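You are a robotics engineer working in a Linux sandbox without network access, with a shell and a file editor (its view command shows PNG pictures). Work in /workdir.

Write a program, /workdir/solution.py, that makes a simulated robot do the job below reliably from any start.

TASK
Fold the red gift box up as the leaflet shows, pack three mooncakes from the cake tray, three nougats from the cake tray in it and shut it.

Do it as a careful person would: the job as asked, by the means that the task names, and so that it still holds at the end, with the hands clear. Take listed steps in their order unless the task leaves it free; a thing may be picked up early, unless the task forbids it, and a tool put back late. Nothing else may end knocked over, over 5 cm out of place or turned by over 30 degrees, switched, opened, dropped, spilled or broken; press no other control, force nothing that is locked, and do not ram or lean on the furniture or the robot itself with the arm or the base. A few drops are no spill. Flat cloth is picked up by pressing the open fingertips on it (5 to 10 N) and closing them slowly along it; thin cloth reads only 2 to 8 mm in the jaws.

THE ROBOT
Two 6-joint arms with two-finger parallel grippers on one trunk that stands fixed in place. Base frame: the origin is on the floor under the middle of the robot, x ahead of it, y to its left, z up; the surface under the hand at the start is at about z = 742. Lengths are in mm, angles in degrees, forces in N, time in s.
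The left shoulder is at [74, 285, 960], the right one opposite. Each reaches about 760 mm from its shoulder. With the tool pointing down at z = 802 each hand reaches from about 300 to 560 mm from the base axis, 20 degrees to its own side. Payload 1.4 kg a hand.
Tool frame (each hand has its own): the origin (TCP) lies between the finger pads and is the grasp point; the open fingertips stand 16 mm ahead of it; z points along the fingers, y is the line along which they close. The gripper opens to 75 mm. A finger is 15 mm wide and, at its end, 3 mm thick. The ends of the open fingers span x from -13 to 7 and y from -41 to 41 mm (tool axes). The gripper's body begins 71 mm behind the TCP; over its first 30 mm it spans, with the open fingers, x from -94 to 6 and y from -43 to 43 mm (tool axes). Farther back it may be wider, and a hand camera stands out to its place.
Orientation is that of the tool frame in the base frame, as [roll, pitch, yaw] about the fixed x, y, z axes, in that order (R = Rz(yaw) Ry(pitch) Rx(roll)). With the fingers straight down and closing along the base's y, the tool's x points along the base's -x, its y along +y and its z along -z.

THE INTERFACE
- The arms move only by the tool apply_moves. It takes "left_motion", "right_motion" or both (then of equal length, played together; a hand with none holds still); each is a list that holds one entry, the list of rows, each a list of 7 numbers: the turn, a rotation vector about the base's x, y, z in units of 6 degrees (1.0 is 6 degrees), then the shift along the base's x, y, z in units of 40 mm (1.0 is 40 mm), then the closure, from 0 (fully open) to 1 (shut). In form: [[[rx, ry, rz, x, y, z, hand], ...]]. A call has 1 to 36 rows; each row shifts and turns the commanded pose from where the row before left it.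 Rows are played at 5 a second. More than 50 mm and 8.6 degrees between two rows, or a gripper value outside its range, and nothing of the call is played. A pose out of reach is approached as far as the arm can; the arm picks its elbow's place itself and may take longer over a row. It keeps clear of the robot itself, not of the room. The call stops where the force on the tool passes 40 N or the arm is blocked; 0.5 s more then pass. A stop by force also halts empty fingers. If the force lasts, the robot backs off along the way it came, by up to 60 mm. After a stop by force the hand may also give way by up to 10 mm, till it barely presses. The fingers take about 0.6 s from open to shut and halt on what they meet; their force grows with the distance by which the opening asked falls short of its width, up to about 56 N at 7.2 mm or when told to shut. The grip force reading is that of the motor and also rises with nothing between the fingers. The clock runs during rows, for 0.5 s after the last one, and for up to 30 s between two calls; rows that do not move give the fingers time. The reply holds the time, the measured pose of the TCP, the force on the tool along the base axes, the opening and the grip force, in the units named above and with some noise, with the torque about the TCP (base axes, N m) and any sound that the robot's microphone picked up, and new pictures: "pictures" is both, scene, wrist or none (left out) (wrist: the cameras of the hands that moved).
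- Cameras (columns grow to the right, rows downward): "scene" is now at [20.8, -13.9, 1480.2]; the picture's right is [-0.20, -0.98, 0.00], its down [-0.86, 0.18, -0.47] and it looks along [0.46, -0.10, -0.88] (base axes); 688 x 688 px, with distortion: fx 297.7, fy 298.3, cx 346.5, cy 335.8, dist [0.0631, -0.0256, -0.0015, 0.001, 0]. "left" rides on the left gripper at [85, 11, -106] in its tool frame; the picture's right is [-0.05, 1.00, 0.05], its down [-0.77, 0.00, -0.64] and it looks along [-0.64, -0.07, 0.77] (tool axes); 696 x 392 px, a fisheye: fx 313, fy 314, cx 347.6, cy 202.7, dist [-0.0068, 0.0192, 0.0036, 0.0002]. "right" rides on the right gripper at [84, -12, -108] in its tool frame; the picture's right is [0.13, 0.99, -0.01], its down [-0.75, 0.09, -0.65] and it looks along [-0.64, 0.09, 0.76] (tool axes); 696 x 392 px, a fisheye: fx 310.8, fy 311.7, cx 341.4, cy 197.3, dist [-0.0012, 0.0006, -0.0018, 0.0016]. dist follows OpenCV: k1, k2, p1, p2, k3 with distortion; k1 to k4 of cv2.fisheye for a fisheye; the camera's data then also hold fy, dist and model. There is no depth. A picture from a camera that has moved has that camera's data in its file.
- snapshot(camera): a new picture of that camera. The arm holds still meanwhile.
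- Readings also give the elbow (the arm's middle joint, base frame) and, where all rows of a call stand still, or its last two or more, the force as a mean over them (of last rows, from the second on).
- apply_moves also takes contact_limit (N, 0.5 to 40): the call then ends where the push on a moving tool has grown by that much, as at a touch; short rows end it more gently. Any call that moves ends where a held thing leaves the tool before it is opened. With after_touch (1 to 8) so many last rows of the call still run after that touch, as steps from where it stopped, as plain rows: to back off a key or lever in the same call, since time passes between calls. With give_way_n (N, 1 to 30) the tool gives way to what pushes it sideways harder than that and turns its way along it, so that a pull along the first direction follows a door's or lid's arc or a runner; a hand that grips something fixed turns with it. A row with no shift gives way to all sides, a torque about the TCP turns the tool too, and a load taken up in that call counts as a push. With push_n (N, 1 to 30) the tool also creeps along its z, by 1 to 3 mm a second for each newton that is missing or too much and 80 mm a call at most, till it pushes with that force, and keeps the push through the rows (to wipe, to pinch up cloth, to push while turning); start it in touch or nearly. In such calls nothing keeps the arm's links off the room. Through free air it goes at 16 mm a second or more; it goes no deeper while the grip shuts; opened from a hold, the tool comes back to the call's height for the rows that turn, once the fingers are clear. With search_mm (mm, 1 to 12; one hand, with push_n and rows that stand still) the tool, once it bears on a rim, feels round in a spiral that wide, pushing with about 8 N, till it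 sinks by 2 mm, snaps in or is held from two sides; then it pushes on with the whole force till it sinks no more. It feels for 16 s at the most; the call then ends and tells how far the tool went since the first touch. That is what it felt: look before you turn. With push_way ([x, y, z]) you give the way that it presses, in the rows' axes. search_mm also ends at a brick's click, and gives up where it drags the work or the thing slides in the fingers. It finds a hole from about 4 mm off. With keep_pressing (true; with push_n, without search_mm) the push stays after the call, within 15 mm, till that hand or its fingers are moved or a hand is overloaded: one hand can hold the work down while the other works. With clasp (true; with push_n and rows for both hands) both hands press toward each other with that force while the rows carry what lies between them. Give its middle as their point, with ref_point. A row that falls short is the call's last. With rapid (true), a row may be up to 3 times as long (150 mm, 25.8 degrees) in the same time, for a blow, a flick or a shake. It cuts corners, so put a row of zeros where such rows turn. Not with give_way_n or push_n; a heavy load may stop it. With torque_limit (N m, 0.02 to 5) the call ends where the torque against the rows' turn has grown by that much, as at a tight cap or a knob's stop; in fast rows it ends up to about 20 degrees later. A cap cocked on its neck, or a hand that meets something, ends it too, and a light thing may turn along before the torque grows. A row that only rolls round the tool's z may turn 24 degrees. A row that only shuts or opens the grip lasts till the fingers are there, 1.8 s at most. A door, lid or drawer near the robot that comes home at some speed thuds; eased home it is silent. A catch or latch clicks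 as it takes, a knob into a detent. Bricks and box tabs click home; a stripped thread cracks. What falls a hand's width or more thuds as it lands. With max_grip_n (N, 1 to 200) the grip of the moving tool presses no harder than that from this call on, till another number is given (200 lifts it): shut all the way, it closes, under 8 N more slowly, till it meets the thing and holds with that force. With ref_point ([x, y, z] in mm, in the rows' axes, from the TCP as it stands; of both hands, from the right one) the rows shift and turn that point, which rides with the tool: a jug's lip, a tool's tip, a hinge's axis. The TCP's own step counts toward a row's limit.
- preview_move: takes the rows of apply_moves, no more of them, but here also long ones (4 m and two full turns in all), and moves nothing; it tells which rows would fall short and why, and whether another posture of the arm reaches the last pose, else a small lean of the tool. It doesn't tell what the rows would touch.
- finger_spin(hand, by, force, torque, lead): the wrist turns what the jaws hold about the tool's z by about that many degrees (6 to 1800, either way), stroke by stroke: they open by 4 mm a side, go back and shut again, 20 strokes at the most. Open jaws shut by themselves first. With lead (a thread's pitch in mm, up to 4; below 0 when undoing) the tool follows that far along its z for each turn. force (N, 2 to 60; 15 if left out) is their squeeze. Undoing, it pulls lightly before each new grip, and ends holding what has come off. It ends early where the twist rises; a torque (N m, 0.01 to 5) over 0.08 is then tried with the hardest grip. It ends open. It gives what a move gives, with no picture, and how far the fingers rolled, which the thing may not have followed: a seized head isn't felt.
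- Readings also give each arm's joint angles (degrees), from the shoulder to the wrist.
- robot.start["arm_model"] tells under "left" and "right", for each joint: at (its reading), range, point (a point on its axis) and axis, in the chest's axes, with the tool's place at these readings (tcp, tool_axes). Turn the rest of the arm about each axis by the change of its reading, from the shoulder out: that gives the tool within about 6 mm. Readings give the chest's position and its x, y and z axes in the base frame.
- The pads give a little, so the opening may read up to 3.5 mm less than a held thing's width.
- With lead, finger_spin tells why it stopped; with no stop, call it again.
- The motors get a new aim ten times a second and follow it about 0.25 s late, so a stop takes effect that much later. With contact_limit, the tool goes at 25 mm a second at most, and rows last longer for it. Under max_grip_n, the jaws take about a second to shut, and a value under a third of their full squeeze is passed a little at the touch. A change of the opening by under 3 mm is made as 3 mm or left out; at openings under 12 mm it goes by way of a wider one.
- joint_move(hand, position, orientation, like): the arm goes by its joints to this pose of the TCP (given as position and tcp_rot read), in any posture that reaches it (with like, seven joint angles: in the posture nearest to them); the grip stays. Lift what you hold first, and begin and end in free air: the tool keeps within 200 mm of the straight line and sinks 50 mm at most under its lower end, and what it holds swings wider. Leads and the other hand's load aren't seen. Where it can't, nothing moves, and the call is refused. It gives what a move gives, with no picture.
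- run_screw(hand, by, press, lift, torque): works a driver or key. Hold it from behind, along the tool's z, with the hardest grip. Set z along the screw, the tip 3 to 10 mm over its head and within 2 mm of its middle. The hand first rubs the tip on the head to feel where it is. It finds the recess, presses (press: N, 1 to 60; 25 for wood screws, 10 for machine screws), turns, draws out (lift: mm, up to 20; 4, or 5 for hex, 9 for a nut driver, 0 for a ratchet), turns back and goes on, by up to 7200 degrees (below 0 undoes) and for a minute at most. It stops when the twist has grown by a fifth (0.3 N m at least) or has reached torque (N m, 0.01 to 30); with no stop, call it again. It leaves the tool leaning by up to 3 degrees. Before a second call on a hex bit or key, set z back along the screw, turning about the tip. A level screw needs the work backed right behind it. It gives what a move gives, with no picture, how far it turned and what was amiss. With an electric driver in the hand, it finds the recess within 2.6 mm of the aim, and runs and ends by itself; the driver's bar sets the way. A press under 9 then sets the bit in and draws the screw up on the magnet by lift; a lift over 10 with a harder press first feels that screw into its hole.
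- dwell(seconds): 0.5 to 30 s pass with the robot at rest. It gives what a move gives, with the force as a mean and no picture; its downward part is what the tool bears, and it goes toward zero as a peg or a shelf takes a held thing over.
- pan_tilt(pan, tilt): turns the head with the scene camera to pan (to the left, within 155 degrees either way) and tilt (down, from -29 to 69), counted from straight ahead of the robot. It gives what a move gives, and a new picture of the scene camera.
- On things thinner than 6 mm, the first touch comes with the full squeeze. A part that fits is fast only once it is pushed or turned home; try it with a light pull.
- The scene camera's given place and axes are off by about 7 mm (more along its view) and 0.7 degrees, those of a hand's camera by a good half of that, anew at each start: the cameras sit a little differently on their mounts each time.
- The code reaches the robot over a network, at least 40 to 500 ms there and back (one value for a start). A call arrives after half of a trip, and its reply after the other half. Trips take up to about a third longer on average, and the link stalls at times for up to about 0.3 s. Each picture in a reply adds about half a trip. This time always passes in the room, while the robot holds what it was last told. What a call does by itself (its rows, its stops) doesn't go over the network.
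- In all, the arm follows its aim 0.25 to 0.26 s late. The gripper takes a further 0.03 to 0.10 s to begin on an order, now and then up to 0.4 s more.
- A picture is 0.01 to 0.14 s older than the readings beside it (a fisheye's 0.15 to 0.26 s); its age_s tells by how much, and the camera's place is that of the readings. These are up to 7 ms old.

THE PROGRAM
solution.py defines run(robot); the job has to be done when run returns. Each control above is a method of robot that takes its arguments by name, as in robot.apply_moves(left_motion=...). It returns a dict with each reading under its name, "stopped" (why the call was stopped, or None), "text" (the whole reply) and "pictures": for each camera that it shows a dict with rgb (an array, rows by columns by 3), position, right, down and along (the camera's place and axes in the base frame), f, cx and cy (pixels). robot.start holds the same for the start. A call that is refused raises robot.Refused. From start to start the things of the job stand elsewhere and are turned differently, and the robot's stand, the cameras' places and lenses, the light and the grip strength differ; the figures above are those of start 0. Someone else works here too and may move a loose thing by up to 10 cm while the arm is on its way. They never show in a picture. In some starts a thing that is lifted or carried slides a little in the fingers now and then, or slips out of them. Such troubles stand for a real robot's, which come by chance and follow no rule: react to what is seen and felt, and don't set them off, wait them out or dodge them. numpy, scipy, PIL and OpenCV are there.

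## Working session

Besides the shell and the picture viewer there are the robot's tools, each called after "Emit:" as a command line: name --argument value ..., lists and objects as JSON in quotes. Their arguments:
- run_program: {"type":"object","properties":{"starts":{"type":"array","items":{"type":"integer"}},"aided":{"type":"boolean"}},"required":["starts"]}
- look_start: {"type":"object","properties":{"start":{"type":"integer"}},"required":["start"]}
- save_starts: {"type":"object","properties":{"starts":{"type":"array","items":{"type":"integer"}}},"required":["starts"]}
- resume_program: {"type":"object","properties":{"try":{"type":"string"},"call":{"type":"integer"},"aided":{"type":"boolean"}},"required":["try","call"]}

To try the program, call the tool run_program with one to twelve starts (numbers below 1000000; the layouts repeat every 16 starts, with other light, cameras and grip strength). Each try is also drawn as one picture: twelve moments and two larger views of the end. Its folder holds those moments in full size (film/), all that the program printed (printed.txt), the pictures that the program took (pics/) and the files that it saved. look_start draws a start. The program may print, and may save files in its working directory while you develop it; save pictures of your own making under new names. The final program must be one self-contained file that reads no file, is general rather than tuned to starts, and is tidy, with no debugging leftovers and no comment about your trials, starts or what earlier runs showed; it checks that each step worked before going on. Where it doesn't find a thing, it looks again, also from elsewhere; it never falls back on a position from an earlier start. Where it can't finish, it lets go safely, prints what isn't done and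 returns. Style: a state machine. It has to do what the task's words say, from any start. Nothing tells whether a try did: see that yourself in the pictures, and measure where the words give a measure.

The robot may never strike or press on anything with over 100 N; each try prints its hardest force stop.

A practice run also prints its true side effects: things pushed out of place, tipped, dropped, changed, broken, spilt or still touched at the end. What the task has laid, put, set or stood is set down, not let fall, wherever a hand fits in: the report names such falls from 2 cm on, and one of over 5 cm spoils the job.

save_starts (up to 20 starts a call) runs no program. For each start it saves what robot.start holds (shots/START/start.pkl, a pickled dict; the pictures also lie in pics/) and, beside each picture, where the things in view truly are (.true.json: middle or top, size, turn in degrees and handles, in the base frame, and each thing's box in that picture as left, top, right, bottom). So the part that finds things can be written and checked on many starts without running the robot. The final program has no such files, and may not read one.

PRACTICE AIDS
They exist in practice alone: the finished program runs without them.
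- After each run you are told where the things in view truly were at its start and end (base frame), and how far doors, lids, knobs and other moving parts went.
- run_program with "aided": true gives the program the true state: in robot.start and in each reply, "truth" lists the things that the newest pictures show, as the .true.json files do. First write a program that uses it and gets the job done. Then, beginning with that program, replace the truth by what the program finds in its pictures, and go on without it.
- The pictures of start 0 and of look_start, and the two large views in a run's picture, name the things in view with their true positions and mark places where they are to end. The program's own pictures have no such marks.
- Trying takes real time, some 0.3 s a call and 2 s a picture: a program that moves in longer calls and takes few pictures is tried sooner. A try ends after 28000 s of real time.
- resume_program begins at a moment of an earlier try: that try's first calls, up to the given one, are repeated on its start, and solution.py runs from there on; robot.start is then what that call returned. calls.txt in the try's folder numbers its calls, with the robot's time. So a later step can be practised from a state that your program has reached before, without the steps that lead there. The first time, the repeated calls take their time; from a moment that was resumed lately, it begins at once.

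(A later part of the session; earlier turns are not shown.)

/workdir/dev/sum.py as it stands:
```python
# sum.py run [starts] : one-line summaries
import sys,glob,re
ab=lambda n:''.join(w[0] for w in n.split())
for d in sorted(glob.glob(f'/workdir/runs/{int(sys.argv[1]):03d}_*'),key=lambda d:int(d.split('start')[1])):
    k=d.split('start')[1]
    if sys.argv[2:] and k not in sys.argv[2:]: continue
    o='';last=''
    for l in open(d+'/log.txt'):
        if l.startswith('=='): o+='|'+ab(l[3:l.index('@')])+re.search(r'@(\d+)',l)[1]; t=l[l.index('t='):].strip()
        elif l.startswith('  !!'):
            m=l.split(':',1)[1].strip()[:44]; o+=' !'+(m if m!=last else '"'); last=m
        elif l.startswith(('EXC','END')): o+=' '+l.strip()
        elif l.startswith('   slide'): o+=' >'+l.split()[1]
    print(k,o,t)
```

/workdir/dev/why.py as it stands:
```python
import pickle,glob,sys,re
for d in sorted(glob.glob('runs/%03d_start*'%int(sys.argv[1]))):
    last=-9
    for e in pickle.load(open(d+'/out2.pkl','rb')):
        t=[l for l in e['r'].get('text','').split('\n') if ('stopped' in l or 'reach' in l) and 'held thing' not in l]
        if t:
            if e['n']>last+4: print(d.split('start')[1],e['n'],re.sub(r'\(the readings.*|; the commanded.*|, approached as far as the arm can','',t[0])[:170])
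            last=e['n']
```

Emit:
run_program --starts '[81,88,59,72,92,93,94,95,97,99,104,109]' --aided true

```text
start 81: the program ran to its end; ended at 1616 s after 807 calls; force stops 0; side effects: none; picture: runs/103_start81/film.png
truly, at the start (base frame, mm): red gift box middle [413.0, 233.0, 745.0], turned 19.0 degrees; mooncake middle [613.0, -84.0, 757.0], turned -177.0 degrees; red gift box inside top [412.0, 234.0, 746.0], turned 19.0 degrees; mooncake middle [491.0, -69.0, 757.0], turned 30.0 degrees; mooncake middle [554.0, -17.0, 757.0], turned -10.0 degrees; nougat middle [530.0, -161.0, 757.0], turned -153.0 degrees; nougat middle [466.0, -217.0, 757.0], turned 30.0 degrees; nougat middle [429.0, -140.0, 757.0], turned -101.0 degrees; red gift box left front ear middle [328.0, 85.0, 745.0], turned to -0.0 degrees (shut 90.0, open 0.0); red gift box left side middle [291.0, 192.0, 745.0], turned to 0.0 degrees (shut 90.0, open 0.0); red gift box front wall middle [449.0, 125.0, 745.0], turned to -0.0 degrees (shut 90.0, open 0.0); red gift box wall top middle [459.0, 97.0, 745.0], turned to -0.0 degrees (shut 90.0, open 0.0); red gift box left back ear middle [256.0, 298.0, 745.0], turned to 0.0 degrees (shut 90.0, open 0.0); red gift box inner wall middle [468.0, 69.0, 745.0], turned to -0.0 degrees (shut 90.0, open 0.0); red gift box back wall middle [377.0, 340.0, 745.0], turned to -0.0 degrees (shut 90.0, open 0.0); red gift box right front ear middle [570.0, 167.0, 745.0], turned to 0.0 degrees (shut 90.0, open 0.0)
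truly, at the end (base frame, mm): red gift box middle [377.0, 105.0, 745.0], turned 13.0 degrees
truly, parts that move: red gift box left front ear turns from 90 (shut) to 0 (open) degrees: -0 at the start, -0 to 139.9 on the way, 89.6 at the end; red gift box left side turns from 90 (shut) to 0 (open) degrees: 0 at the start, 0 to 130.4 on the way, 89.7 at the end; red gift box front wall turns from 90 (shut) to 0 (open) degrees: -0 at the start, -0 to 95.1 on the way, 89.6 at the end; red gift box wall top turns from 90 (shut) to 0 (open) degrees: -0 at the start, -0.2 to 81.9 on the way, 78 at the end; red gift box left back ear turns from 90 (shut) to 0 (open) degrees: 0 at the start, 0 to 135.6 on the way, 89.5 at the end; red gift box inner wall turns from 90 (shut) to 0 (open) degrees: -0 at the start, -0.1 to 122.2 on the way, 101.1 at the end; red gift box back wall turns from 90 (shut) to 0 (open) degrees: -0 at the start, -0 to 89.8 on the way, 87.8 at the end; red gift box right front ear turns from 90 (shut) to 0 (open) degrees: 0 at the start, -1.3 to 131.7 on the way, 76.5 at the end

start 88: the program ran to its end; ended at 2214 s after 1000 calls; force stops 0; side effects: none; picture: runs/103_start88/film.png
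truly, at the start (base frame, mm): red gift box middle [284.0, 386.0, 743.0], turned 5.0 degrees; mooncake middle [400.0, -38.0, 756.0], turned 130.0 degrees; red gift box inside top [284.0, 388.0, 744.0], turned 5.0 degrees; mooncake middle [338.0, -94.0, 756.0], turned -64.0 degrees; mooncake middle [419.0, 53.0, 756.0], turned 132.0 degrees; nougat middle [351.0, 23.0, 755.0], turned -23.0 degrees; nougat middle [470.0, -24.0, 755.0], turned 133.0 degrees; nougat middle [277.0, -24.0, 755.0], turned 50.0 degrees; red gift box wall top middle [296.0, 243.0, 743.0], turned to -0.0 degrees (shut 90.0, open 0.0); red gift box inner wall middle [298.0, 214.0, 743.0], turned to -0.0 degrees (shut 90.0, open 0.0); red gift box front wall middle [293.0, 273.0, 743.0], turned to -0.0 degrees (shut 90.0, open 0.0); red gift box right front ear middle [421.0, 285.0, 743.0], turned to 0.0 degrees (shut 90.0, open 0.0); red gift box left front ear middle [166.0, 263.0, 743.0], turned to -0.0 degrees (shut 90.0, open 0.0); red gift box right side middle [411.0, 397.0, 743.0], turned to 0.0 degrees (shut 90.0, open 0.0); red gift box left side middle [156.0, 375.0, 743.0], turned to 0.0 degrees (shut 90.0, open 0.0); cake tray middle [370.0, -18.0, 747.0], turned -58.0 degrees
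truly, at the end (base frame, mm): red gift box left back ear middle [341.0, 330.0, 770.0], turned to 89.5 degrees (shut 90.0, open 0.0)
truly, parts that move: red gift box wall top turns from 90 (shut) to 0 (open) degrees: -0 at the start, -0.8 to 80.7 on the way, 80.3 at the end; red gift box inner wall turns from 90 (shut) to 0 (open) degrees: -0 at the start, -0.8 to 121.1 on the way, 98.8 at the end; red gift box front wall turns from 90 (shut) to 0 (open) degrees: -0 at the start, -0 to 94.5 on the way, 89.6 at the end; red gift box right front ear turns from 90 (shut) to 0 (open) degrees: 0 at the start, -2.1 to 140.4 on the way, 89.6 at the end; red gift box left front ear turns from 90 (shut) to 0 (open) degrees: -0 at the start, -0 to 145.7 on the way, 89.6 at the end; red gift box right side turns from 90 (shut) to 0 (open) degrees: 0 at the start, 0 to 135.4 on the way, 89.7 at the end; red gift box left side turns from 90 (shut) to 0 (open) degrees: 0 at the start, 0 to 132.5 on the way, 89.7 at the end; red gift box left lid wing turns from 90 (shut) to 0 (open) degrees: 0 at the start, 0 to 152.8 on the way, 90.6 at the end

start 59: the program ran to its end; ended at 1583 s after 716 calls; force stops 0; side effects: none; picture: runs/103_start59/film.png
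truly, at the start (base frame, mm): red gift box middle [393.0, 360.0, 751.0], turned 4.0 degrees; mooncake middle [362.0, -99.0, 764.0], turned -88.0 degrees; red gift box inside top [393.0, 362.0, 752.0], turned 4.0 degrees; mooncake middle [480.0, 5.0, 764.0], turned 105.0 degrees; mooncake middle [487.0, -102.0, 764.0], turned -98.0 degrees; nougat middle [416.0, -40.0, 764.0], turned -150.0 degrees; nougat middle [409.0, -169.0, 764.0], turned -180.0 degrees; nougat middle [540.0, -51.0, 764.0], turned 157.0 degrees; red gift box left front ear middle [273.0, 239.0, 751.0], turned to -0.0 degrees (shut 90.0, open 0.0); red gift box inner wall middle [405.0, 188.0, 751.0], turned to -0.0 degrees (shut 90.0, open 0.0); red gift box wall top middle [403.0, 218.0, 751.0], turned to -0.0 degrees (shut 90.0, open 0.0); red gift box front wall middle [401.0, 247.0, 751.0], turned to -0.0 degrees (shut 90.0, open 0.0); red gift box left side middle [265.0, 351.0, 751.0], turned to 0.0 degrees (shut 90.0, open 0.0); red gift box right front ear middle [529.0, 257.0, 751.0], turned to 0.0 degrees (shut 90.0, open 0.0); red gift box left back ear middle [257.0, 464.0, 751.0], turned to 0.0 degrees (shut 90.0, open 0.0); cake tray middle [453.0, -71.0, 755.0], turned -48.0 degrees
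truly, at the end (base frame, mm): 
truly, parts that move: red gift box left front ear turns from 90 (shut) to 0 (open) degrees: -0 at the start, -3.4 to 135.2 on the way, 89.6 at the end; red gift box inner wall turns from 90 (shut) to 0 (open) degrees: -0 at the start, -1 to 122.1 on the way, 98.3 at the end; red gift box wall top turns from 90 (shut) to 0 (open) degrees: -0 at the start, -0 to 81.4 on the way, 80.8 at the end; red gift box front wall turns from 90 (shut) to 0 (open) degrees: -0 at the start, -0 to 93.4 on the way, 89.5 at the end; red gift box left side turns from 90 (shut) to 0 (open) degrees: 0 at the start, 0 to 136.2 on the way, 89.6 at the end; red gift box right front ear turns from 90 (shut) to 0 (open) degrees: 0 at the start, -2.2 to 142.3 on the way, 83.5 at the end; red gift box left back ear turns from 90 (shut) to 0 (open) degrees: 0 at the start, -3.4 to 139.7 on the way, 89.5 at the end; red gift box left lid wing turns from 90 (shut) to 0 (open) degrees: 0 at the start, 0 to 155 on the way, 92.1 at the end

start 72: the program ran to its end; ended at 1663 s after 750 calls; force stops 0; side effects: none; picture: runs/103_start72/film.png
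truly, at the start (base frame, mm): red gift box middle [284.0, 386.0, 743.0], turned 5.0 degrees; mooncake middle [400.0, -38.0, 756.0], turned 130.0 degrees; red gift box inside top [284.0, 388.0, 744.0], turned 5.0 degrees; mooncake middle [338.0, -94.0, 756.0], turned -64.0 degrees; mooncake middle [419.0, 53.0, 756.0], turned 132.0 degrees; nougat middle [351.0, 23.0, 755.0], turned -23.0 degrees; nougat middle [470.0, -24.0, 755.0], turned 133.0 degrees; nougat middle [277.0, -24.0, 755.0], turned 50.0 degrees; red gift box wall top middle [296.0, 243.0, 743.0], turned to -0.0 degrees (shut 90.0, open 0.0); red gift box front wall middle [293.0, 273.0, 743.0], turned to -0.0 degrees (shut 90.0, open 0.0); red gift box inner wall middle [298.0, 214.0, 743.0], turned to -0.0 degrees (shut 90.0, open 0.0); red gift box right front ear middle [421.0, 285.0, 743.0], turned to 0.0 degrees (shut 90.0, open 0.0); red gift box left front ear middle [166.0, 263.0, 743.0], turned to -0.0 degrees (shut 90.0, open 0.0); red gift box right side middle [411.0, 397.0, 743.0], turned to 0.0 degrees (shut 90.0, open 0.0); red gift box left side middle [156.0, 375.0, 743.0], turned to 0.0 degrees (shut 90.0, open 0.0); red gift box back wall middle [274.0, 499.0, 743.0], turned to -0.0 degrees (shut 90.0, open 0.0)
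truly, at the end (base frame, mm): red gift box left back ear middle [328.0, 335.0, 770.0], turned to 89.5 degrees (shut 90.0, open 0.0); red gift box back wall middle [400.0, 336.0, 770.0], turned to 87.7 degrees (shut 90.0, open 0.0)
truly, parts that move: red gift box wall top turns from 90 (shut) to 0 (open) degrees: -0 at the start, -0.5 to 84.9 on the way, 83.6 at the end; red gift box front wall turns from 90 (shut) to 0 (open) degrees: -0 at the start, -0 to 93.2 on the way, 89.5 at the end; red gift box inner wall turns from 90 (shut) to 0 (open) degrees: -0 at the start, -0.3 to 122 on the way, 95.6 at the end; red gift box right front ear turns from 90 (shut) to 0 (open) degrees: 0 at the start, -2.6 to 136.8 on the way, 89.6 at the end; red gift box left front ear turns from 90 (shut) to 0 (open) degrees: -0 at the start, -5.2 to 137.6 on the way, 89.6 at the end; red gift box right side turns from 90 (shut) to 0 (open) degrees: 0 at the start, 0 to 135.7 on the way, 89.6 at the end; red gift box left side turns from 90 (shut) to 0 (open) degrees: 0 at the start, 0 to 137.1 on the way, 89.6 at the end; red gift box back wall turns from 90 (shut) to 0 (open) degrees: -0 at the start, -0.1 to 90 on the way, 87.7 at the end

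start 92: the program ran to its end; ended at 1444 s after 680 calls; force stops 0; side effects: none; picture: runs/103_start92/film.png
truly, at the start (base frame, mm): red gift box middle [447.0, 215.0, 738.0], turned -32.0 degrees; mooncake middle [342.0, -143.0, 751.0], turned 85.0 degrees; red gift box inside top [448.0, 216.0, 739.0], turned -32.0 degrees; mooncake middle [339.0, -335.0, 751.0], turned -158.0 degrees; mooncake middle [272.0, -193.0, 751.0], turned 94.0 degrees; nougat middle [383.0, -219.0, 750.0], turned 90.0 degrees; nougat middle [296.0, -254.0, 750.0], turned 10.0 degrees; nougat middle [430.0, -295.0, 750.0], turned 27.0 degrees; cake tray middle [339.0, -241.0, 743.0], turned -147.0 degrees; red gift box inner wall middle [356.0, 68.0, 738.0], turned to 0.0 degrees (shut 90.0, open 0.0); red gift box wall top middle [372.0, 93.0, 738.0], turned to -0.0 degrees (shut 90.0, open 0.0); red gift box front wall middle [387.0, 118.0, 738.0], turned to -0.0 degrees (shut 90.0, open 0.0); red gift box left front ear middle [279.0, 186.0, 738.0], turned to -0.0 degrees (shut 90.0, open 0.0); red gift box right front ear middle [497.0, 52.0, 738.0], turned to -0.0 degrees (shut 90.0, open 0.0); red gift box left side middle [338.0, 282.0, 738.0], turned to 0.0 degrees (shut 90.0, open 0.0); red gift box right side middle [556.0, 147.0, 738.0], turned to 0.0 degrees (shut 90.0, open 0.0)
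truly, at the end (base frame, mm): 
truly, parts that move: red gift box inner wall turns from 90 (shut) to 0 (open) degrees: 0 at the start, 0 to 121.2 on the way, 99.1 at the end; red gift box wall top turns from 90 (shut) to 0 (open) degrees: -0 at the start, -0 to 80.6 on the way, 80 at the end; red gift box front wall turns from 90 (shut) to 0 (open) degrees: -0 at the start, -0 to 94.5 on the way, 89.6 at the end; red gift box left front ear turns from 90 (shut) to 0 (open) degrees: -0 at the start, -0 to 134.4 on the way, 89.6 at the end; red gift box right front ear turns from 90 (shut) to 0 (open) degrees: -0 at the start, -1.4 to 136.1 on the way, 89.6 at the end; red gift box left side turns from 90 (shut) to 0 (open) degrees: 0 at the start, 0 to 133.7 on the way, 89.7 at the end; red gift box right side turns from 90 (shut) to 0 (open) degrees: 0 at the start, 0 to 134.9 on the way, 89.7 at the end; red gift box left back ear turns from 90 (shut) to 0 (open) degrees: 0 at the start, 0 to 143.3 on the way, 89.5 at the end

start 93: the program ran to its end; ended at 1449 s after 706 calls; force stops 0; side effects: none; picture: runs/103_start93/film.png
truly, at the start (base frame, mm): red gift box middle [337.0, 107.0, 747.0], turned -4.0 degrees; mooncake middle [420.0, -296.0, 759.0], turned 152.0 degrees; red gift box inside top [337.0, 109.0, 748.0], turned -4.0 degrees; mooncake middle [400.0, -202.0, 759.0], turned 96.0 degrees; mooncake middle [360.0, -268.0, 759.0], turned -112.0 degrees; nougat middle [518.0, -353.0, 758.0], turned 167.0 degrees; nougat middle [482.0, -230.0, 758.0], turned -148.0 degrees; nougat middle [545.0, -259.0, 758.0], turned 141.0 degrees; red gift box front wall middle [328.0, -6.0, 747.0], turned to -0.0 degrees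 (shut 90.0, open 0.0); red gift box wall top middle [326.0, -35.0, 747.0], turned to -0.0 degrees (shut 90.0, open 0.0); red gift box inner wall middle [324.0, -65.0, 747.0], turned to -0.0 degrees (shut 90.0, open 0.0); red gift box left front ear middle [200.0, 5.0, 747.0], turned to -0.0 degrees (shut 90.0, open 0.0); red gift box left side middle [209.0, 117.0, 747.0], turned to 0.0 degrees (shut 90.0, open 0.0); red gift box right front ear middle [456.0, -15.0, 747.0], turned to 0.0 degrees (shut 90.0, open 0.0); cake tray middle [454.0, -271.0, 751.0], turned 64.0 degrees; red gift box right side middle [464.0, 98.0, 747.0], turned to 0.0 degrees (shut 90.0, open 0.0)
truly, at the end (base frame, mm): red gift box middle [386.0, -13.0, 747.0], turned -11.0 degrees
truly, parts that move: red gift box front wall turns from 90 (shut) to 0 (open) degrees: -0 at the start, -0 to 93.8 on the way, 89.5 at the end; red gift box wall top turns from 90 (shut) to 0 (open) degrees: -0 at the start, -0.5 to 81.5 on the way, 81.3 at the end; red gift box inner wall turns from 90 (shut) to 0 (open) degrees: -0 at the start, -0.7 to 120.4 on the way, 97.9 at the end; red gift box left front ear turns from 90 (shut) to 0 (open) degrees: -0 at the start, -1.4 to 138.7 on the way, 89.6 at the end; red gift box left side turns from 90 (shut) to 0 (open) degrees: 0 at the start, 0 to 135 on the way, 89.5 at the end; red gift box right front ear turns from 90 (shut) to 0 (open) degrees: 0 at the start, -3.4 to 143.8 on the way, 89.6 at the end; red gift box right side turns from 90 (shut) to 0 (open) degrees: 0 at the start, 0 to 136.3 on the way, 89.5 at the end; red gift box left lid wing turns from 90 (shut) to 0 (open) degrees: 0 at the start, 0 to 157.7 on the way, 93.6 at the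 end

start 94: the program ran to its end; ended at 1418 s after 652 calls; force stops 1, the hardest at 40 N; side effects: none; picture: runs/103_start94/film.png
truly, at the start (base frame, mm): red gift box middle [384.0, 240.0, 733.0], turned -180.0 degrees; mooncake middle [379.0, -302.0, 746.0], turned -159.0 degrees; red gift box inside top [384.0, 238.0, 735.0], turned -180.0 degrees; mooncake middle [326.0, -172.0, 746.0], turned 82.0 degrees; mooncake middle [401.0, -233.0, 746.0], turned 178.0 degrees; nougat middle [293.0, -277.0, 745.0], turned 106.0 degrees; nougat middle [491.0, -281.0, 745.0], turned -2.0 degrees; nougat middle [445.0, -352.0, 745.0], turned 173.0 degrees; red gift box right lid wing middle [267.0, 15.0, 733.0], turned to 0.0 degrees (shut 90.0, open 0.0); red gift box lid middle [385.0, 18.0, 733.0], turned to 0.0 degrees (shut 90.0, open 0.0); red gift box right back ear middle [257.0, 127.0, 733.0], turned to 0.0 degrees (shut 90.0, open 0.0); red gift box lid flap middle [385.0, -85.0, 733.0], turned to -0.0 degrees (shut 90.0, open 0.0); red gift box back wall middle [385.0, 126.0, 733.0], turned to -0.0 degrees (shut 90.0, open 0.0); cake tray middle [398.0, -263.0, 737.0], turned -116.0 degrees; red gift box left lid wing middle [502.0, 15.0, 733.0], turned to 0.0 degrees (shut 90.0, open 0.0); red gift box right side middle [256.0, 239.0, 733.0], turned to 0.0 degrees (shut 90.0, open 0.0)
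truly, at the end (base frame, mm): red gift box middle [396.0, -1.0, 733.0], turned -171.0 degrees
truly, parts that move: red gift box right lid wing turns from 90 (shut) to 0 (open) degrees: 0 at the start, 0 to 158.3 on the way, 94.1 at the end; red gift box lid turns from 90 (shut) to 0 (open) degrees: 0 at the start, -5.8 to 92.2 on the way, 88.2 at the end; red gift box right back ear turns from 90 (shut) to 0 (open) degrees: 0 at the start, -3.3 to 137.7 on the way, 89.4 at the end; red gift box lid flap turns from 90 (shut) to 0 (open) degrees: -0 at the start, -0 to 140.6 on the way, 90.5 at the end; red gift box back wall turns from 90 (shut) to 0 (open) degrees: -0 at the start, -0.1 to 87.3 on the way, 87.3 at the end; red gift box left lid wing turns from 90 (shut) to 0 (open) degrees: 0 at the start, 0 to 156 on the way, 92.8 at the end; red gift box right side turns from 90 (shut) to 0 (open) degrees: 0 at the start, 0 to 136.2 on the way, 89.5 at the end; red gift box right front ear turns from 90 (shut) to 0 (open) degrees: -0 at the start, -3.3 to 138.8 on the way, 89.6 at the end

start 95: the program ran to its end; ended at 3243 s after 1208 calls; force stops 3, the hardest at 50 N; side effects: none; picture: runs/103_start95/film.png
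truly, at the start (base frame, mm): red gift box middle [513.0, 56.0, 734.0], turned -35.0 degrees; mooncake middle [395.0, -256.0, 746.0], turned 137.0 degrees; red gift box inside top [514.0, 57.0, 736.0], turned -35.0 degrees; mooncake middle [506.0, -275.0, 746.0], turned 38.0 degrees; mooncake middle [473.0, -356.0, 746.0], turned 100.0 degrees; nougat middle [399.0, -432.0, 746.0], turned -78.0 degrees; nougat middle [406.0, -333.0, 746.0], turned 14.0 degrees; nougat middle [483.0, -443.0, 746.0], turned -22.0 degrees; red gift box left front ear middle [344.0, 36.0, 734.0], turned to -0.0 degrees (shut 90.0, open 0.0); cake tray middle [445.0, -346.0, 738.0], turned -4.0 degrees; red gift box left side middle [408.0, 129.0, 734.0], turned to 0.0 degrees (shut 90.0, open 0.0); red gift box inner wall middle [415.0, -86.0, 734.0], turned to -0.0 degrees (shut 90.0, open 0.0); red gift box wall top middle [432.0, -62.0, 734.0], turned to -0.0 degrees (shut 90.0, open 0.0); red gift box front wall middle [449.0, -37.0, 734.0], turned to -0.0 degrees (shut 90.0, open 0.0); red gift box left back ear middle [472.0, 221.0, 734.0], turned to 0.0 degrees (shut 90.0, open 0.0); red gift box right front ear middle [554.0, -110.0, 734.0], turned to 0.0 degrees (shut 90.0, open 0.0)
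truly, at the end (base frame, mm): red gift box middle [425.0, 122.0, 734.0], turned -38.0 degrees; mooncake middle [395.0, -256.0, 746.0], turned 137.0 degrees; red gift box inside top [426.0, 123.0, 736.0], turned -38.0 degrees; mooncake middle [506.0, -275.0, 746.0], turned 38.0 degrees; mooncake middle [473.0, -356.0, 746.0], turned 100.0 degrees; nougat middle [399.0, -432.0, 746.0], turned -78.0 degrees; nougat middle [406.0, -333.0, 746.0], turned 14.0 degrees; nougat middle [483.0, -443.0, 746.0], turned -22.0 degrees
truly, parts that move: red gift box left front ear turns from 90 (shut) to 0 (open) degrees: -0 at the start, -0 to 170.3 on the way, 100.9 at the end; red gift box left side turns from 90 (shut) to 0 (open) degrees: 0 at the start, 0 to 123.5 on the way, 72.7 at the end; red gift box inner wall turns from 90 (shut) to 0 (open) degrees: -0 at the start, -11.3 to 18 on the way, -0.3 at the end; red gift box wall top turns from 90 (shut) to 0 (open) degrees: -0 at the start, -0.7 to 159.4 on the way, 92.6 at the end; red gift box front wall turns from 90 (shut) to 0 (open) degrees: -0 at the start, -0 to 99.5 on the way, 58.5 at the end; red gift box left back ear turns from 90 (shut) to 0 (open) degrees: 0 at the start, 0 to 143.5 on the way, 82.5 at the end; red gift box right front ear turns from 90 (shut) to 0 (open) degrees: 0 at the start, -2.3 to 156.2 on the way, 100.9 at the end; red gift box back wall turns from 90 (shut) to 0 (open) degrees: -0 at the start, -0 to 0.1 on the way, 0 at the end

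start 97: the program ran to its end; ended at 1850 s after 865 calls; force stops 0; side effects: none; picture: runs/103_start97/film.png
truly, at the start (base frame, mm): red gift box middle [413.0, 233.0, 745.0], turned 19.0 degrees; mooncake middle [613.0, -84.0, 757.0], turned -177.0 degrees; red gift box inside top [412.0, 234.0, 746.0], turned 19.0 degrees; mooncake middle [491.0, -69.0, 757.0], turned 30.0 degrees; mooncake middle [554.0, -17.0, 757.0], turned -10.0 degrees; nougat middle [530.0, -161.0, 757.0], turned -153.0 degrees; nougat middle [466.0, -217.0, 757.0], turned 30.0 degrees; nougat middle [429.0, -140.0, 757.0], turned -101.0 degrees; red gift box left front ear middle [328.0, 85.0, 745.0], turned to -0.0 degrees (shut 90.0, open 0.0); red gift box left side middle [291.0, 192.0, 745.0], turned to 0.0 degrees (shut 90.0, open 0.0); red gift box front wall middle [449.0, 125.0, 745.0], turned to -0.0 degrees (shut 90.0, open 0.0); red gift box wall top middle [459.0, 97.0, 745.0], turned to -0.0 degrees (shut 90.0, open 0.0); red gift box inner wall middle [468.0, 69.0, 745.0], turned to -0.0 degrees (shut 90.0, open 0.0); red gift box left back ear middle [256.0, 298.0, 745.0], turned to 0.0 degrees (shut 90.0, open 0.0); red gift box back wall middle [377.0, 340.0, 745.0], turned to -0.0 degrees (shut 90.0, open 0.0); red gift box right front ear middle [570.0, 167.0, 745.0], turned to 0.0 degrees (shut 90.0, open 0.0)
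truly, at the end (base frame, mm): 
truly, parts that move: red gift box left front ear turns from 90 (shut) to 0 (open) degrees: -0 at the start, -2.1 to 130.9 on the way, 89.6 at the end; red gift box left side turns from 90 (shut) to 0 (open) degrees: 0 at the start, 0 to 135.4 on the way, 89.7 at the end; red gift box front wall turns from 90 (shut) to 0 (open) degrees: -0 at the start, -0 to 93.6 on the way, 89.6 at the end; red gift box wall top turns from 90 (shut) to 0 (open) degrees: -0 at the start, -0.5 to 82.2 on the way, 79.6 at the end; red gift box inner wall turns from 90 (shut) to 0 (open) degrees: -0 at the start, -0.4 to 122.6 on the way, 99.5 at the end; red gift box left back ear turns from 90 (shut) to 0 (open) degrees: 0 at the start, -1.3 to 138.4 on the way, 89.5 at the end; red gift box back wall turns from 90 (shut) to 0 (open) degrees: -0 at the start, -0.1 to 88.1 on the way, 87.8 at the end; red gift box right front ear turns from 90 (shut) to 0 (open) degrees: 0 at the start, -3.3 to 137.9 on the way, 80.8 at the end

start 99: the program ran to its end; ended at 1343 s after 718 calls; force stops 0; side effects: none; picture: runs/103_start99/film.png
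truly, at the start (base frame, mm): red gift box middle [457.0, 242.0, 741.0], turned 30.0 degrees; mooncake middle [629.0, -216.0, 753.0], turned -156.0 degrees; red gift box inside top [457.0, 244.0, 743.0], turned 30.0 degrees; mooncake middle [628.0, -144.0, 753.0], turned -178.0 degrees; mooncake middle [621.0, -47.0, 753.0], turned 128.0 degrees; nougat middle [542.0, -139.0, 753.0], turned 7.0 degrees; nougat middle [548.0, -207.0, 753.0], turned -143.0 degrees; nougat middle [541.0, -35.0, 753.0], turned 8.0 degrees; red gift box left side middle [347.0, 177.0, 741.0], turned to 0.0 degrees (shut 90.0, open 0.0); red gift box left front ear middle [404.0, 80.0, 741.0], turned to -0.0 degrees (shut 90.0, open 0.0); red gift box left back ear middle [290.0, 275.0, 741.0], turned to 0.0 degrees (shut 90.0, open 0.0); red gift box front wall middle [515.0, 144.0, 741.0], turned to -0.0 degrees (shut 90.0, open 0.0); red gift box back wall middle [400.0, 340.0, 741.0], turned to -0.0 degrees (shut 90.0, open 0.0); red gift box wall top middle [530.0, 119.0, 741.0], turned to -0.0 degrees (shut 90.0, open 0.0); red gift box inner wall middle [545.0, 93.0, 741.0], turned to 0.0 degrees (shut 90.0, open 0.0); red gift box left lid wing middle [242.0, 377.0, 741.0], turned to 0.0 degrees (shut 90.0, open 0.0)
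truly, at the end (base frame, mm): 
truly, parts that move: red gift box left side turns from 90 (shut) to 0 (open) degrees: 0 at the start, 0 to 137.9 on the way, 89.6 at the end; red gift box left front ear turns from 90 (shut) to 0 (open) degrees: -0 at the start, -6.7 to 142.5 on the way, 89.6 at the end; red gift box left back ear turns from 90 (shut) to 0 (open) degrees: 0 at the start, -6.6 to 135.6 on the way, 89.5 at the end; red gift box front wall turns from 90 (shut) to 0 (open) degrees: -0 at the start, -0 to 91.8 on the way, 89.6 at the end; red gift box back wall turns from 90 (shut) to 0 (open) degrees: -0 at the start, -0.1 to 90 on the way, 87.7 at the end; red gift box wall top turns from 90 (shut) to 0 (open) degrees: -0 at the start, -0.5 to 84.6 on the way, 79.3 at the end; red gift box inner wall turns from 90 (shut) to 0 (open) degrees: 0 at the start, -0.5 to 123.1 on the way, 99.8 at the end; red gift box left lid wing turns from 90 (shut) to 0 (open) degrees: 0 at the start, 0 to 157.2 on the way, 93.3 at the end

start 104: the program ran to its end; ended at 1818 s after 782 calls; force stops 0; side effects: none; picture: runs/103_start104/film.png
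truly, at the start (base frame, mm): red gift box middle [284.0, 386.0, 743.0], turned 5.0 degrees; mooncake middle [400.0, -37.0, 756.0], turned 130.0 degrees; red gift box inside top [283.0, 388.0, 744.0], turned 5.0 degrees; mooncake middle [338.0, -94.0, 756.0], turned -64.0 degrees; mooncake middle [419.0, 53.0, 756.0], turned 132.0 degrees; nougat middle [351.0, 23.0, 755.0], turned -23.0 degrees; nougat middle [470.0, -23.0, 755.0], turned 133.0 degrees; nougat middle [277.0, -24.0, 755.0], turned 50.0 degrees; red gift box front wall middle [293.0, 273.0, 743.0], turned to -0.0 degrees (shut 90.0, open 0.0); red gift box wall top middle [296.0, 243.0, 743.0], turned to -0.0 degrees (shut 90.0, open 0.0); red gift box right front ear middle [421.0, 285.0, 743.0], turned to 0.0 degrees (shut 90.0, open 0.0); red gift box inner wall middle [298.0, 214.0, 743.0], turned to -0.0 degrees (shut 90.0, open 0.0); red gift box right side middle [411.0, 397.0, 743.0], turned to 0.0 degrees (shut 90.0, open 0.0); red gift box left front ear middle [165.0, 263.0, 743.0], turned to -0.0 degrees (shut 90.0, open 0.0); red gift box left side middle [156.0, 375.0, 743.0], turned to 0.0 degrees (shut 90.0, open 0.0); red gift box back wall middle [274.0, 499.0, 743.0], turned to -0.0 degrees (shut 90.0, open 0.0)
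truly, at the end (base frame, mm): red gift box left back ear middle [326.0, 353.0, 770.0], turned to 89.5 degrees (shut 90.0, open 0.0); red gift box back wall middle [398.0, 354.0, 770.0], turned to 87.7 degrees (shut 90.0, open 0.0); red gift box left lid wing middle [298.0, 275.0, 773.0], turned to 89.9 degrees (shut 90.0, open 0.0); red gift box left side middle [293.0, 271.0, 770.0], turned to 89.6 degrees (shut 90.0, open 0.0)
truly, parts that move: red gift box front wall turns from 90 (shut) to 0 (open) degrees: -0 at the start, -0 to 94.3 on the way, 89.5 at the end; red gift box wall top turns from 90 (shut) to 0 (open) degrees: -0 at the start, -0 to 83.9 on the way, 83.5 at the end; red gift box right front ear turns from 90 (shut) to 0 (open) degrees: 0 at the start, -1.2 to 139.2 on the way, 89.6 at the end; red gift box inner wall turns from 90 (shut) to 0 (open) degrees: -0 at the start, -0.1 to 111.4 on the way, 95.6 at the end; red gift box right side turns from 90 (shut) to 0 (open) degrees: 0 at the start, 0 to 135.9 on the way, 89.6 at the end; red gift box left front ear turns from 90 (shut) to 0 (open) degrees: -0 at the start, -3 to 141.1 on the way, 89.6 at the end; red gift box left side turns from 90 (shut) to 0 (open) degrees: 0 at the start, 0 to 136 on the way, 89.6 at the end; red gift box back wall turns from 90 (shut) to 0 (open) degrees: -0 at the start, -0.1 to 88.7 on the way, 87.7 at the end

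start 109: the program ran to its end; ended at 1435 s after 676 calls; force stops 0; side effects: none; picture: runs/103_start109/film.png
truly, at the start (base frame, mm): red gift box middle [337.0, 107.0, 747.0], turned -4.0 degrees; mooncake middle [420.0, -296.0, 759.0], turned 152.0 degrees; red gift box inside top [337.0, 109.0, 748.0], turned -4.0 degrees; mooncake middle [400.0, -202.0, 759.0], turned 96.0 degrees; mooncake middle [360.0, -268.0, 759.0], turned -112.0 degrees; nougat middle [518.0, -353.0, 758.0], turned 167.0 degrees; nougat middle [482.0, -230.0, 758.0], turned -148.0 degrees; nougat middle [545.0, -259.0, 758.0], turned 141.0 degrees; red gift box front wall middle [328.0, -6.0, 747.0], turned to -0.0 degrees (shut 90.0, open 0.0); red gift box left front ear middle [200.0, 5.0, 747.0], turned to -0.0 degrees (shut 90.0, open 0.0); red gift box wall top middle [326.0, -35.0, 747.0], turned to -0.0 degrees (shut 90.0, open 0.0); red gift box left side middle [209.0, 117.0, 747.0], turned to 0.0 degrees (shut 90.0, open 0.0); red gift box inner wall middle [324.0, -65.0, 747.0], turned to -0.0 degrees (shut 90.0, open 0.0); red gift box right front ear middle [456.0, -15.0, 747.0], turned to 0.0 degrees (shut 90.0, open 0.0); red gift box back wall middle [345.0, 220.0, 747.0], turned to -0.0 degrees (shut 90.0, open 0.0); red gift box right side middle [464.0, 98.0, 747.0], turned to 0.0 degrees (shut 90.0, open 0.0)
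truly, at the end (base frame, mm): 
truly, parts that move: red gift box front wall turns from 90 (shut) to 0 (open) degrees: -0 at the start, -0 to 93.5 on the way, 89.5 at the end; red gift box left front ear turns from 90 (shut) to 0 (open) degrees: -0 at the start, -5.2 to 138.6 on the way, 89.6 at the end; red gift box wall top turns from 90 (shut) to 0 (open) degrees: -0 at the start, -0.1 to 83.1 on the way, 82.9 at the end; red gift box left side turns from 90 (shut) to 0 (open) degrees: 0 at the start, 0 to 137.2 on the way, 89.5 at the end; red gift box inner wall turns from 90 (shut) to 0 (open) degrees: -0 at the start, -0 to 120.6 on the way, 96.3 at the end; red gift box right front ear turns from 90 (shut) to 0 (open) degrees: 0 at the start, -2.9 to 148.2 on the way, 89.6 at the end; red gift box back wall turns from 90 (shut) to 0 (open) degrees: -0 at the start, -0.1 to 89.9 on the way, 89.9 at the end; red gift box right side turns from 90 (shut) to 0 (open) degrees: 0 at the start, 0 to 135.9 on the way, 89.5 at the end
```

```bash
cd /workdir && python dev/sum.py 103 | sed -E 's/\|(tc|pc)[0-9]+/./g; s/ >\([-0-9,]+\)/>/g; s/\|(fb|ft|te)[0-9]+//g' | cut -c1-700; python dev/why.py 103 | cut -c1-260 | head -60
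```

```text
59 |ct52>|rs97|rs125>|rs170>>|rf312|rf358>|cl404|cl434|cl468>|rb510|fc513............|sl666|cb686|cb689|rt709|rt711|cl715 END done|e716 t=1583 cpu=191
72 |ct51>>|rs109|rs136>|rs186>|rf315|rf372>>|cl431|cl464|cl499>|rb539|fc542............|sl699|cb719|cb722|rt743|rt745|cl749 END done|e750 t=1663 cpu=280
81 |ct53|rs85>|rs133>|rs181>|rf314>|rf379> !a hand fell short of its goal|cl419|r429|cl462|cl498|cl530>|rb569|rb594|fc597............|sl753|cb776|cb779|rt800|rt802|cl806 END done|e807 t=1616 cpu=159
88 |ct49>>|rs109 !a hand fell short of its goal|rs130|r139|rs165>|rs215|rs249|rf359|rf393|rf441>|cl485|cl515>>>|cl596|cl631|cl663>|rb703|fc706... !stopped in row 1 (right hand): the held thin.|r745|fc748.|sc785.|sc811..........|sl950|cb970|cb973|rt993|rt995|cl999 END done|e1000 t=2214 cpu=322
92 |ct52|rs85>|rs133>>|rf281|rf329>|cl373>|cl419|cl451|rb475|fc478............|sl631|cb651|cb654|rt673|rt675|cl679 END done|e680 t=1443 cpu=182
93 |ct51>|rs92>|rs136>>|rf275|rf319>|cl362>|cl412|cl443>>>|rb515|fc518............|sl675|cb678|rt699|rt701|cl705 END done|e706 t=1449 cpu=211
94 |ct50|rs81>|rs126|rf240 !stopped in row 1 (left hand): the force on t|rf303|r310|rf344|cl374|cl401|cl434>|rb473|fc476............|sl622|cb625|rt645|rt647|cl651 END done|e652 t=1418 cpu=144
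95 |rs64>|rs113>|rf246|rf279|rf390|rf559|rf720> !stopped in row 1 (right hand): the force on |rf811|r818 !"|rf915|r922 !"|rf1018|r1025>|rf1207 END stuck !roll front, crease lid, raise back, find cak|e1208 t=3243 cpu=108
97 |ct52|rs83>|rs128|rs160>|rs207>>|rf348|rf394>|cl437>|cl482>|cl529|cl559>|rb600>|rb639|fc642............|sl797|cb816|cb819 !the fingers do not hold the tray's rim|rt828|r838|rt858|rt860|cl864 END done|e865 t=1850 cpu=181
99 |ct49>|rs101|rs130>|rf265>|rf331>|cl379|cl410|cl443>>|rb497>|fc514............|sl668|cb687|cb690|rt711|rt713|cl717 END done|e718 t=1343 cpu=131
104 |ct47>>|rs102>|rs149|rf265|rf321>|cl365|cl395|cl429|cl462>|rb500|fc503.......... !stopped in row 3 (right hand): the held thin.|r619|fc622.|sc648.|sc674..|sl731|cb752|cb755|rt775|rt777|cl781 END done|e782 t=1817 cpu=247
109 |ct52>|rs95>|rs144>|rf272|rf329>|cl368>|cl414|cl443>|rb481|fc484............|sl644|cb647|rt669|rt671|cl675 END done|e676 t=1434 cpu=193
81 419 right hand out of reach: row 9 (row 9: the arm would meet the other arm; short by 3.0 mm and 0.0 degrees)
88 130 right hand out of reach: row 10 (row 10: the arm would meet the other arm; short by 3.0 mm and 0.0 degrees)
94 303 stopped in row 1 (left hand): the force on the tool passed its limit at 40 N 
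95 811 stopped in row 1 (right hand): the force on the tool passed its limit at 47 N 
95 915 stopped in row 1 (right hand): the force on the tool passed its limit at 50 N 
95 1018 stopped in row 1 (right hand): the force on the tool passed its limit at 47 N 
```

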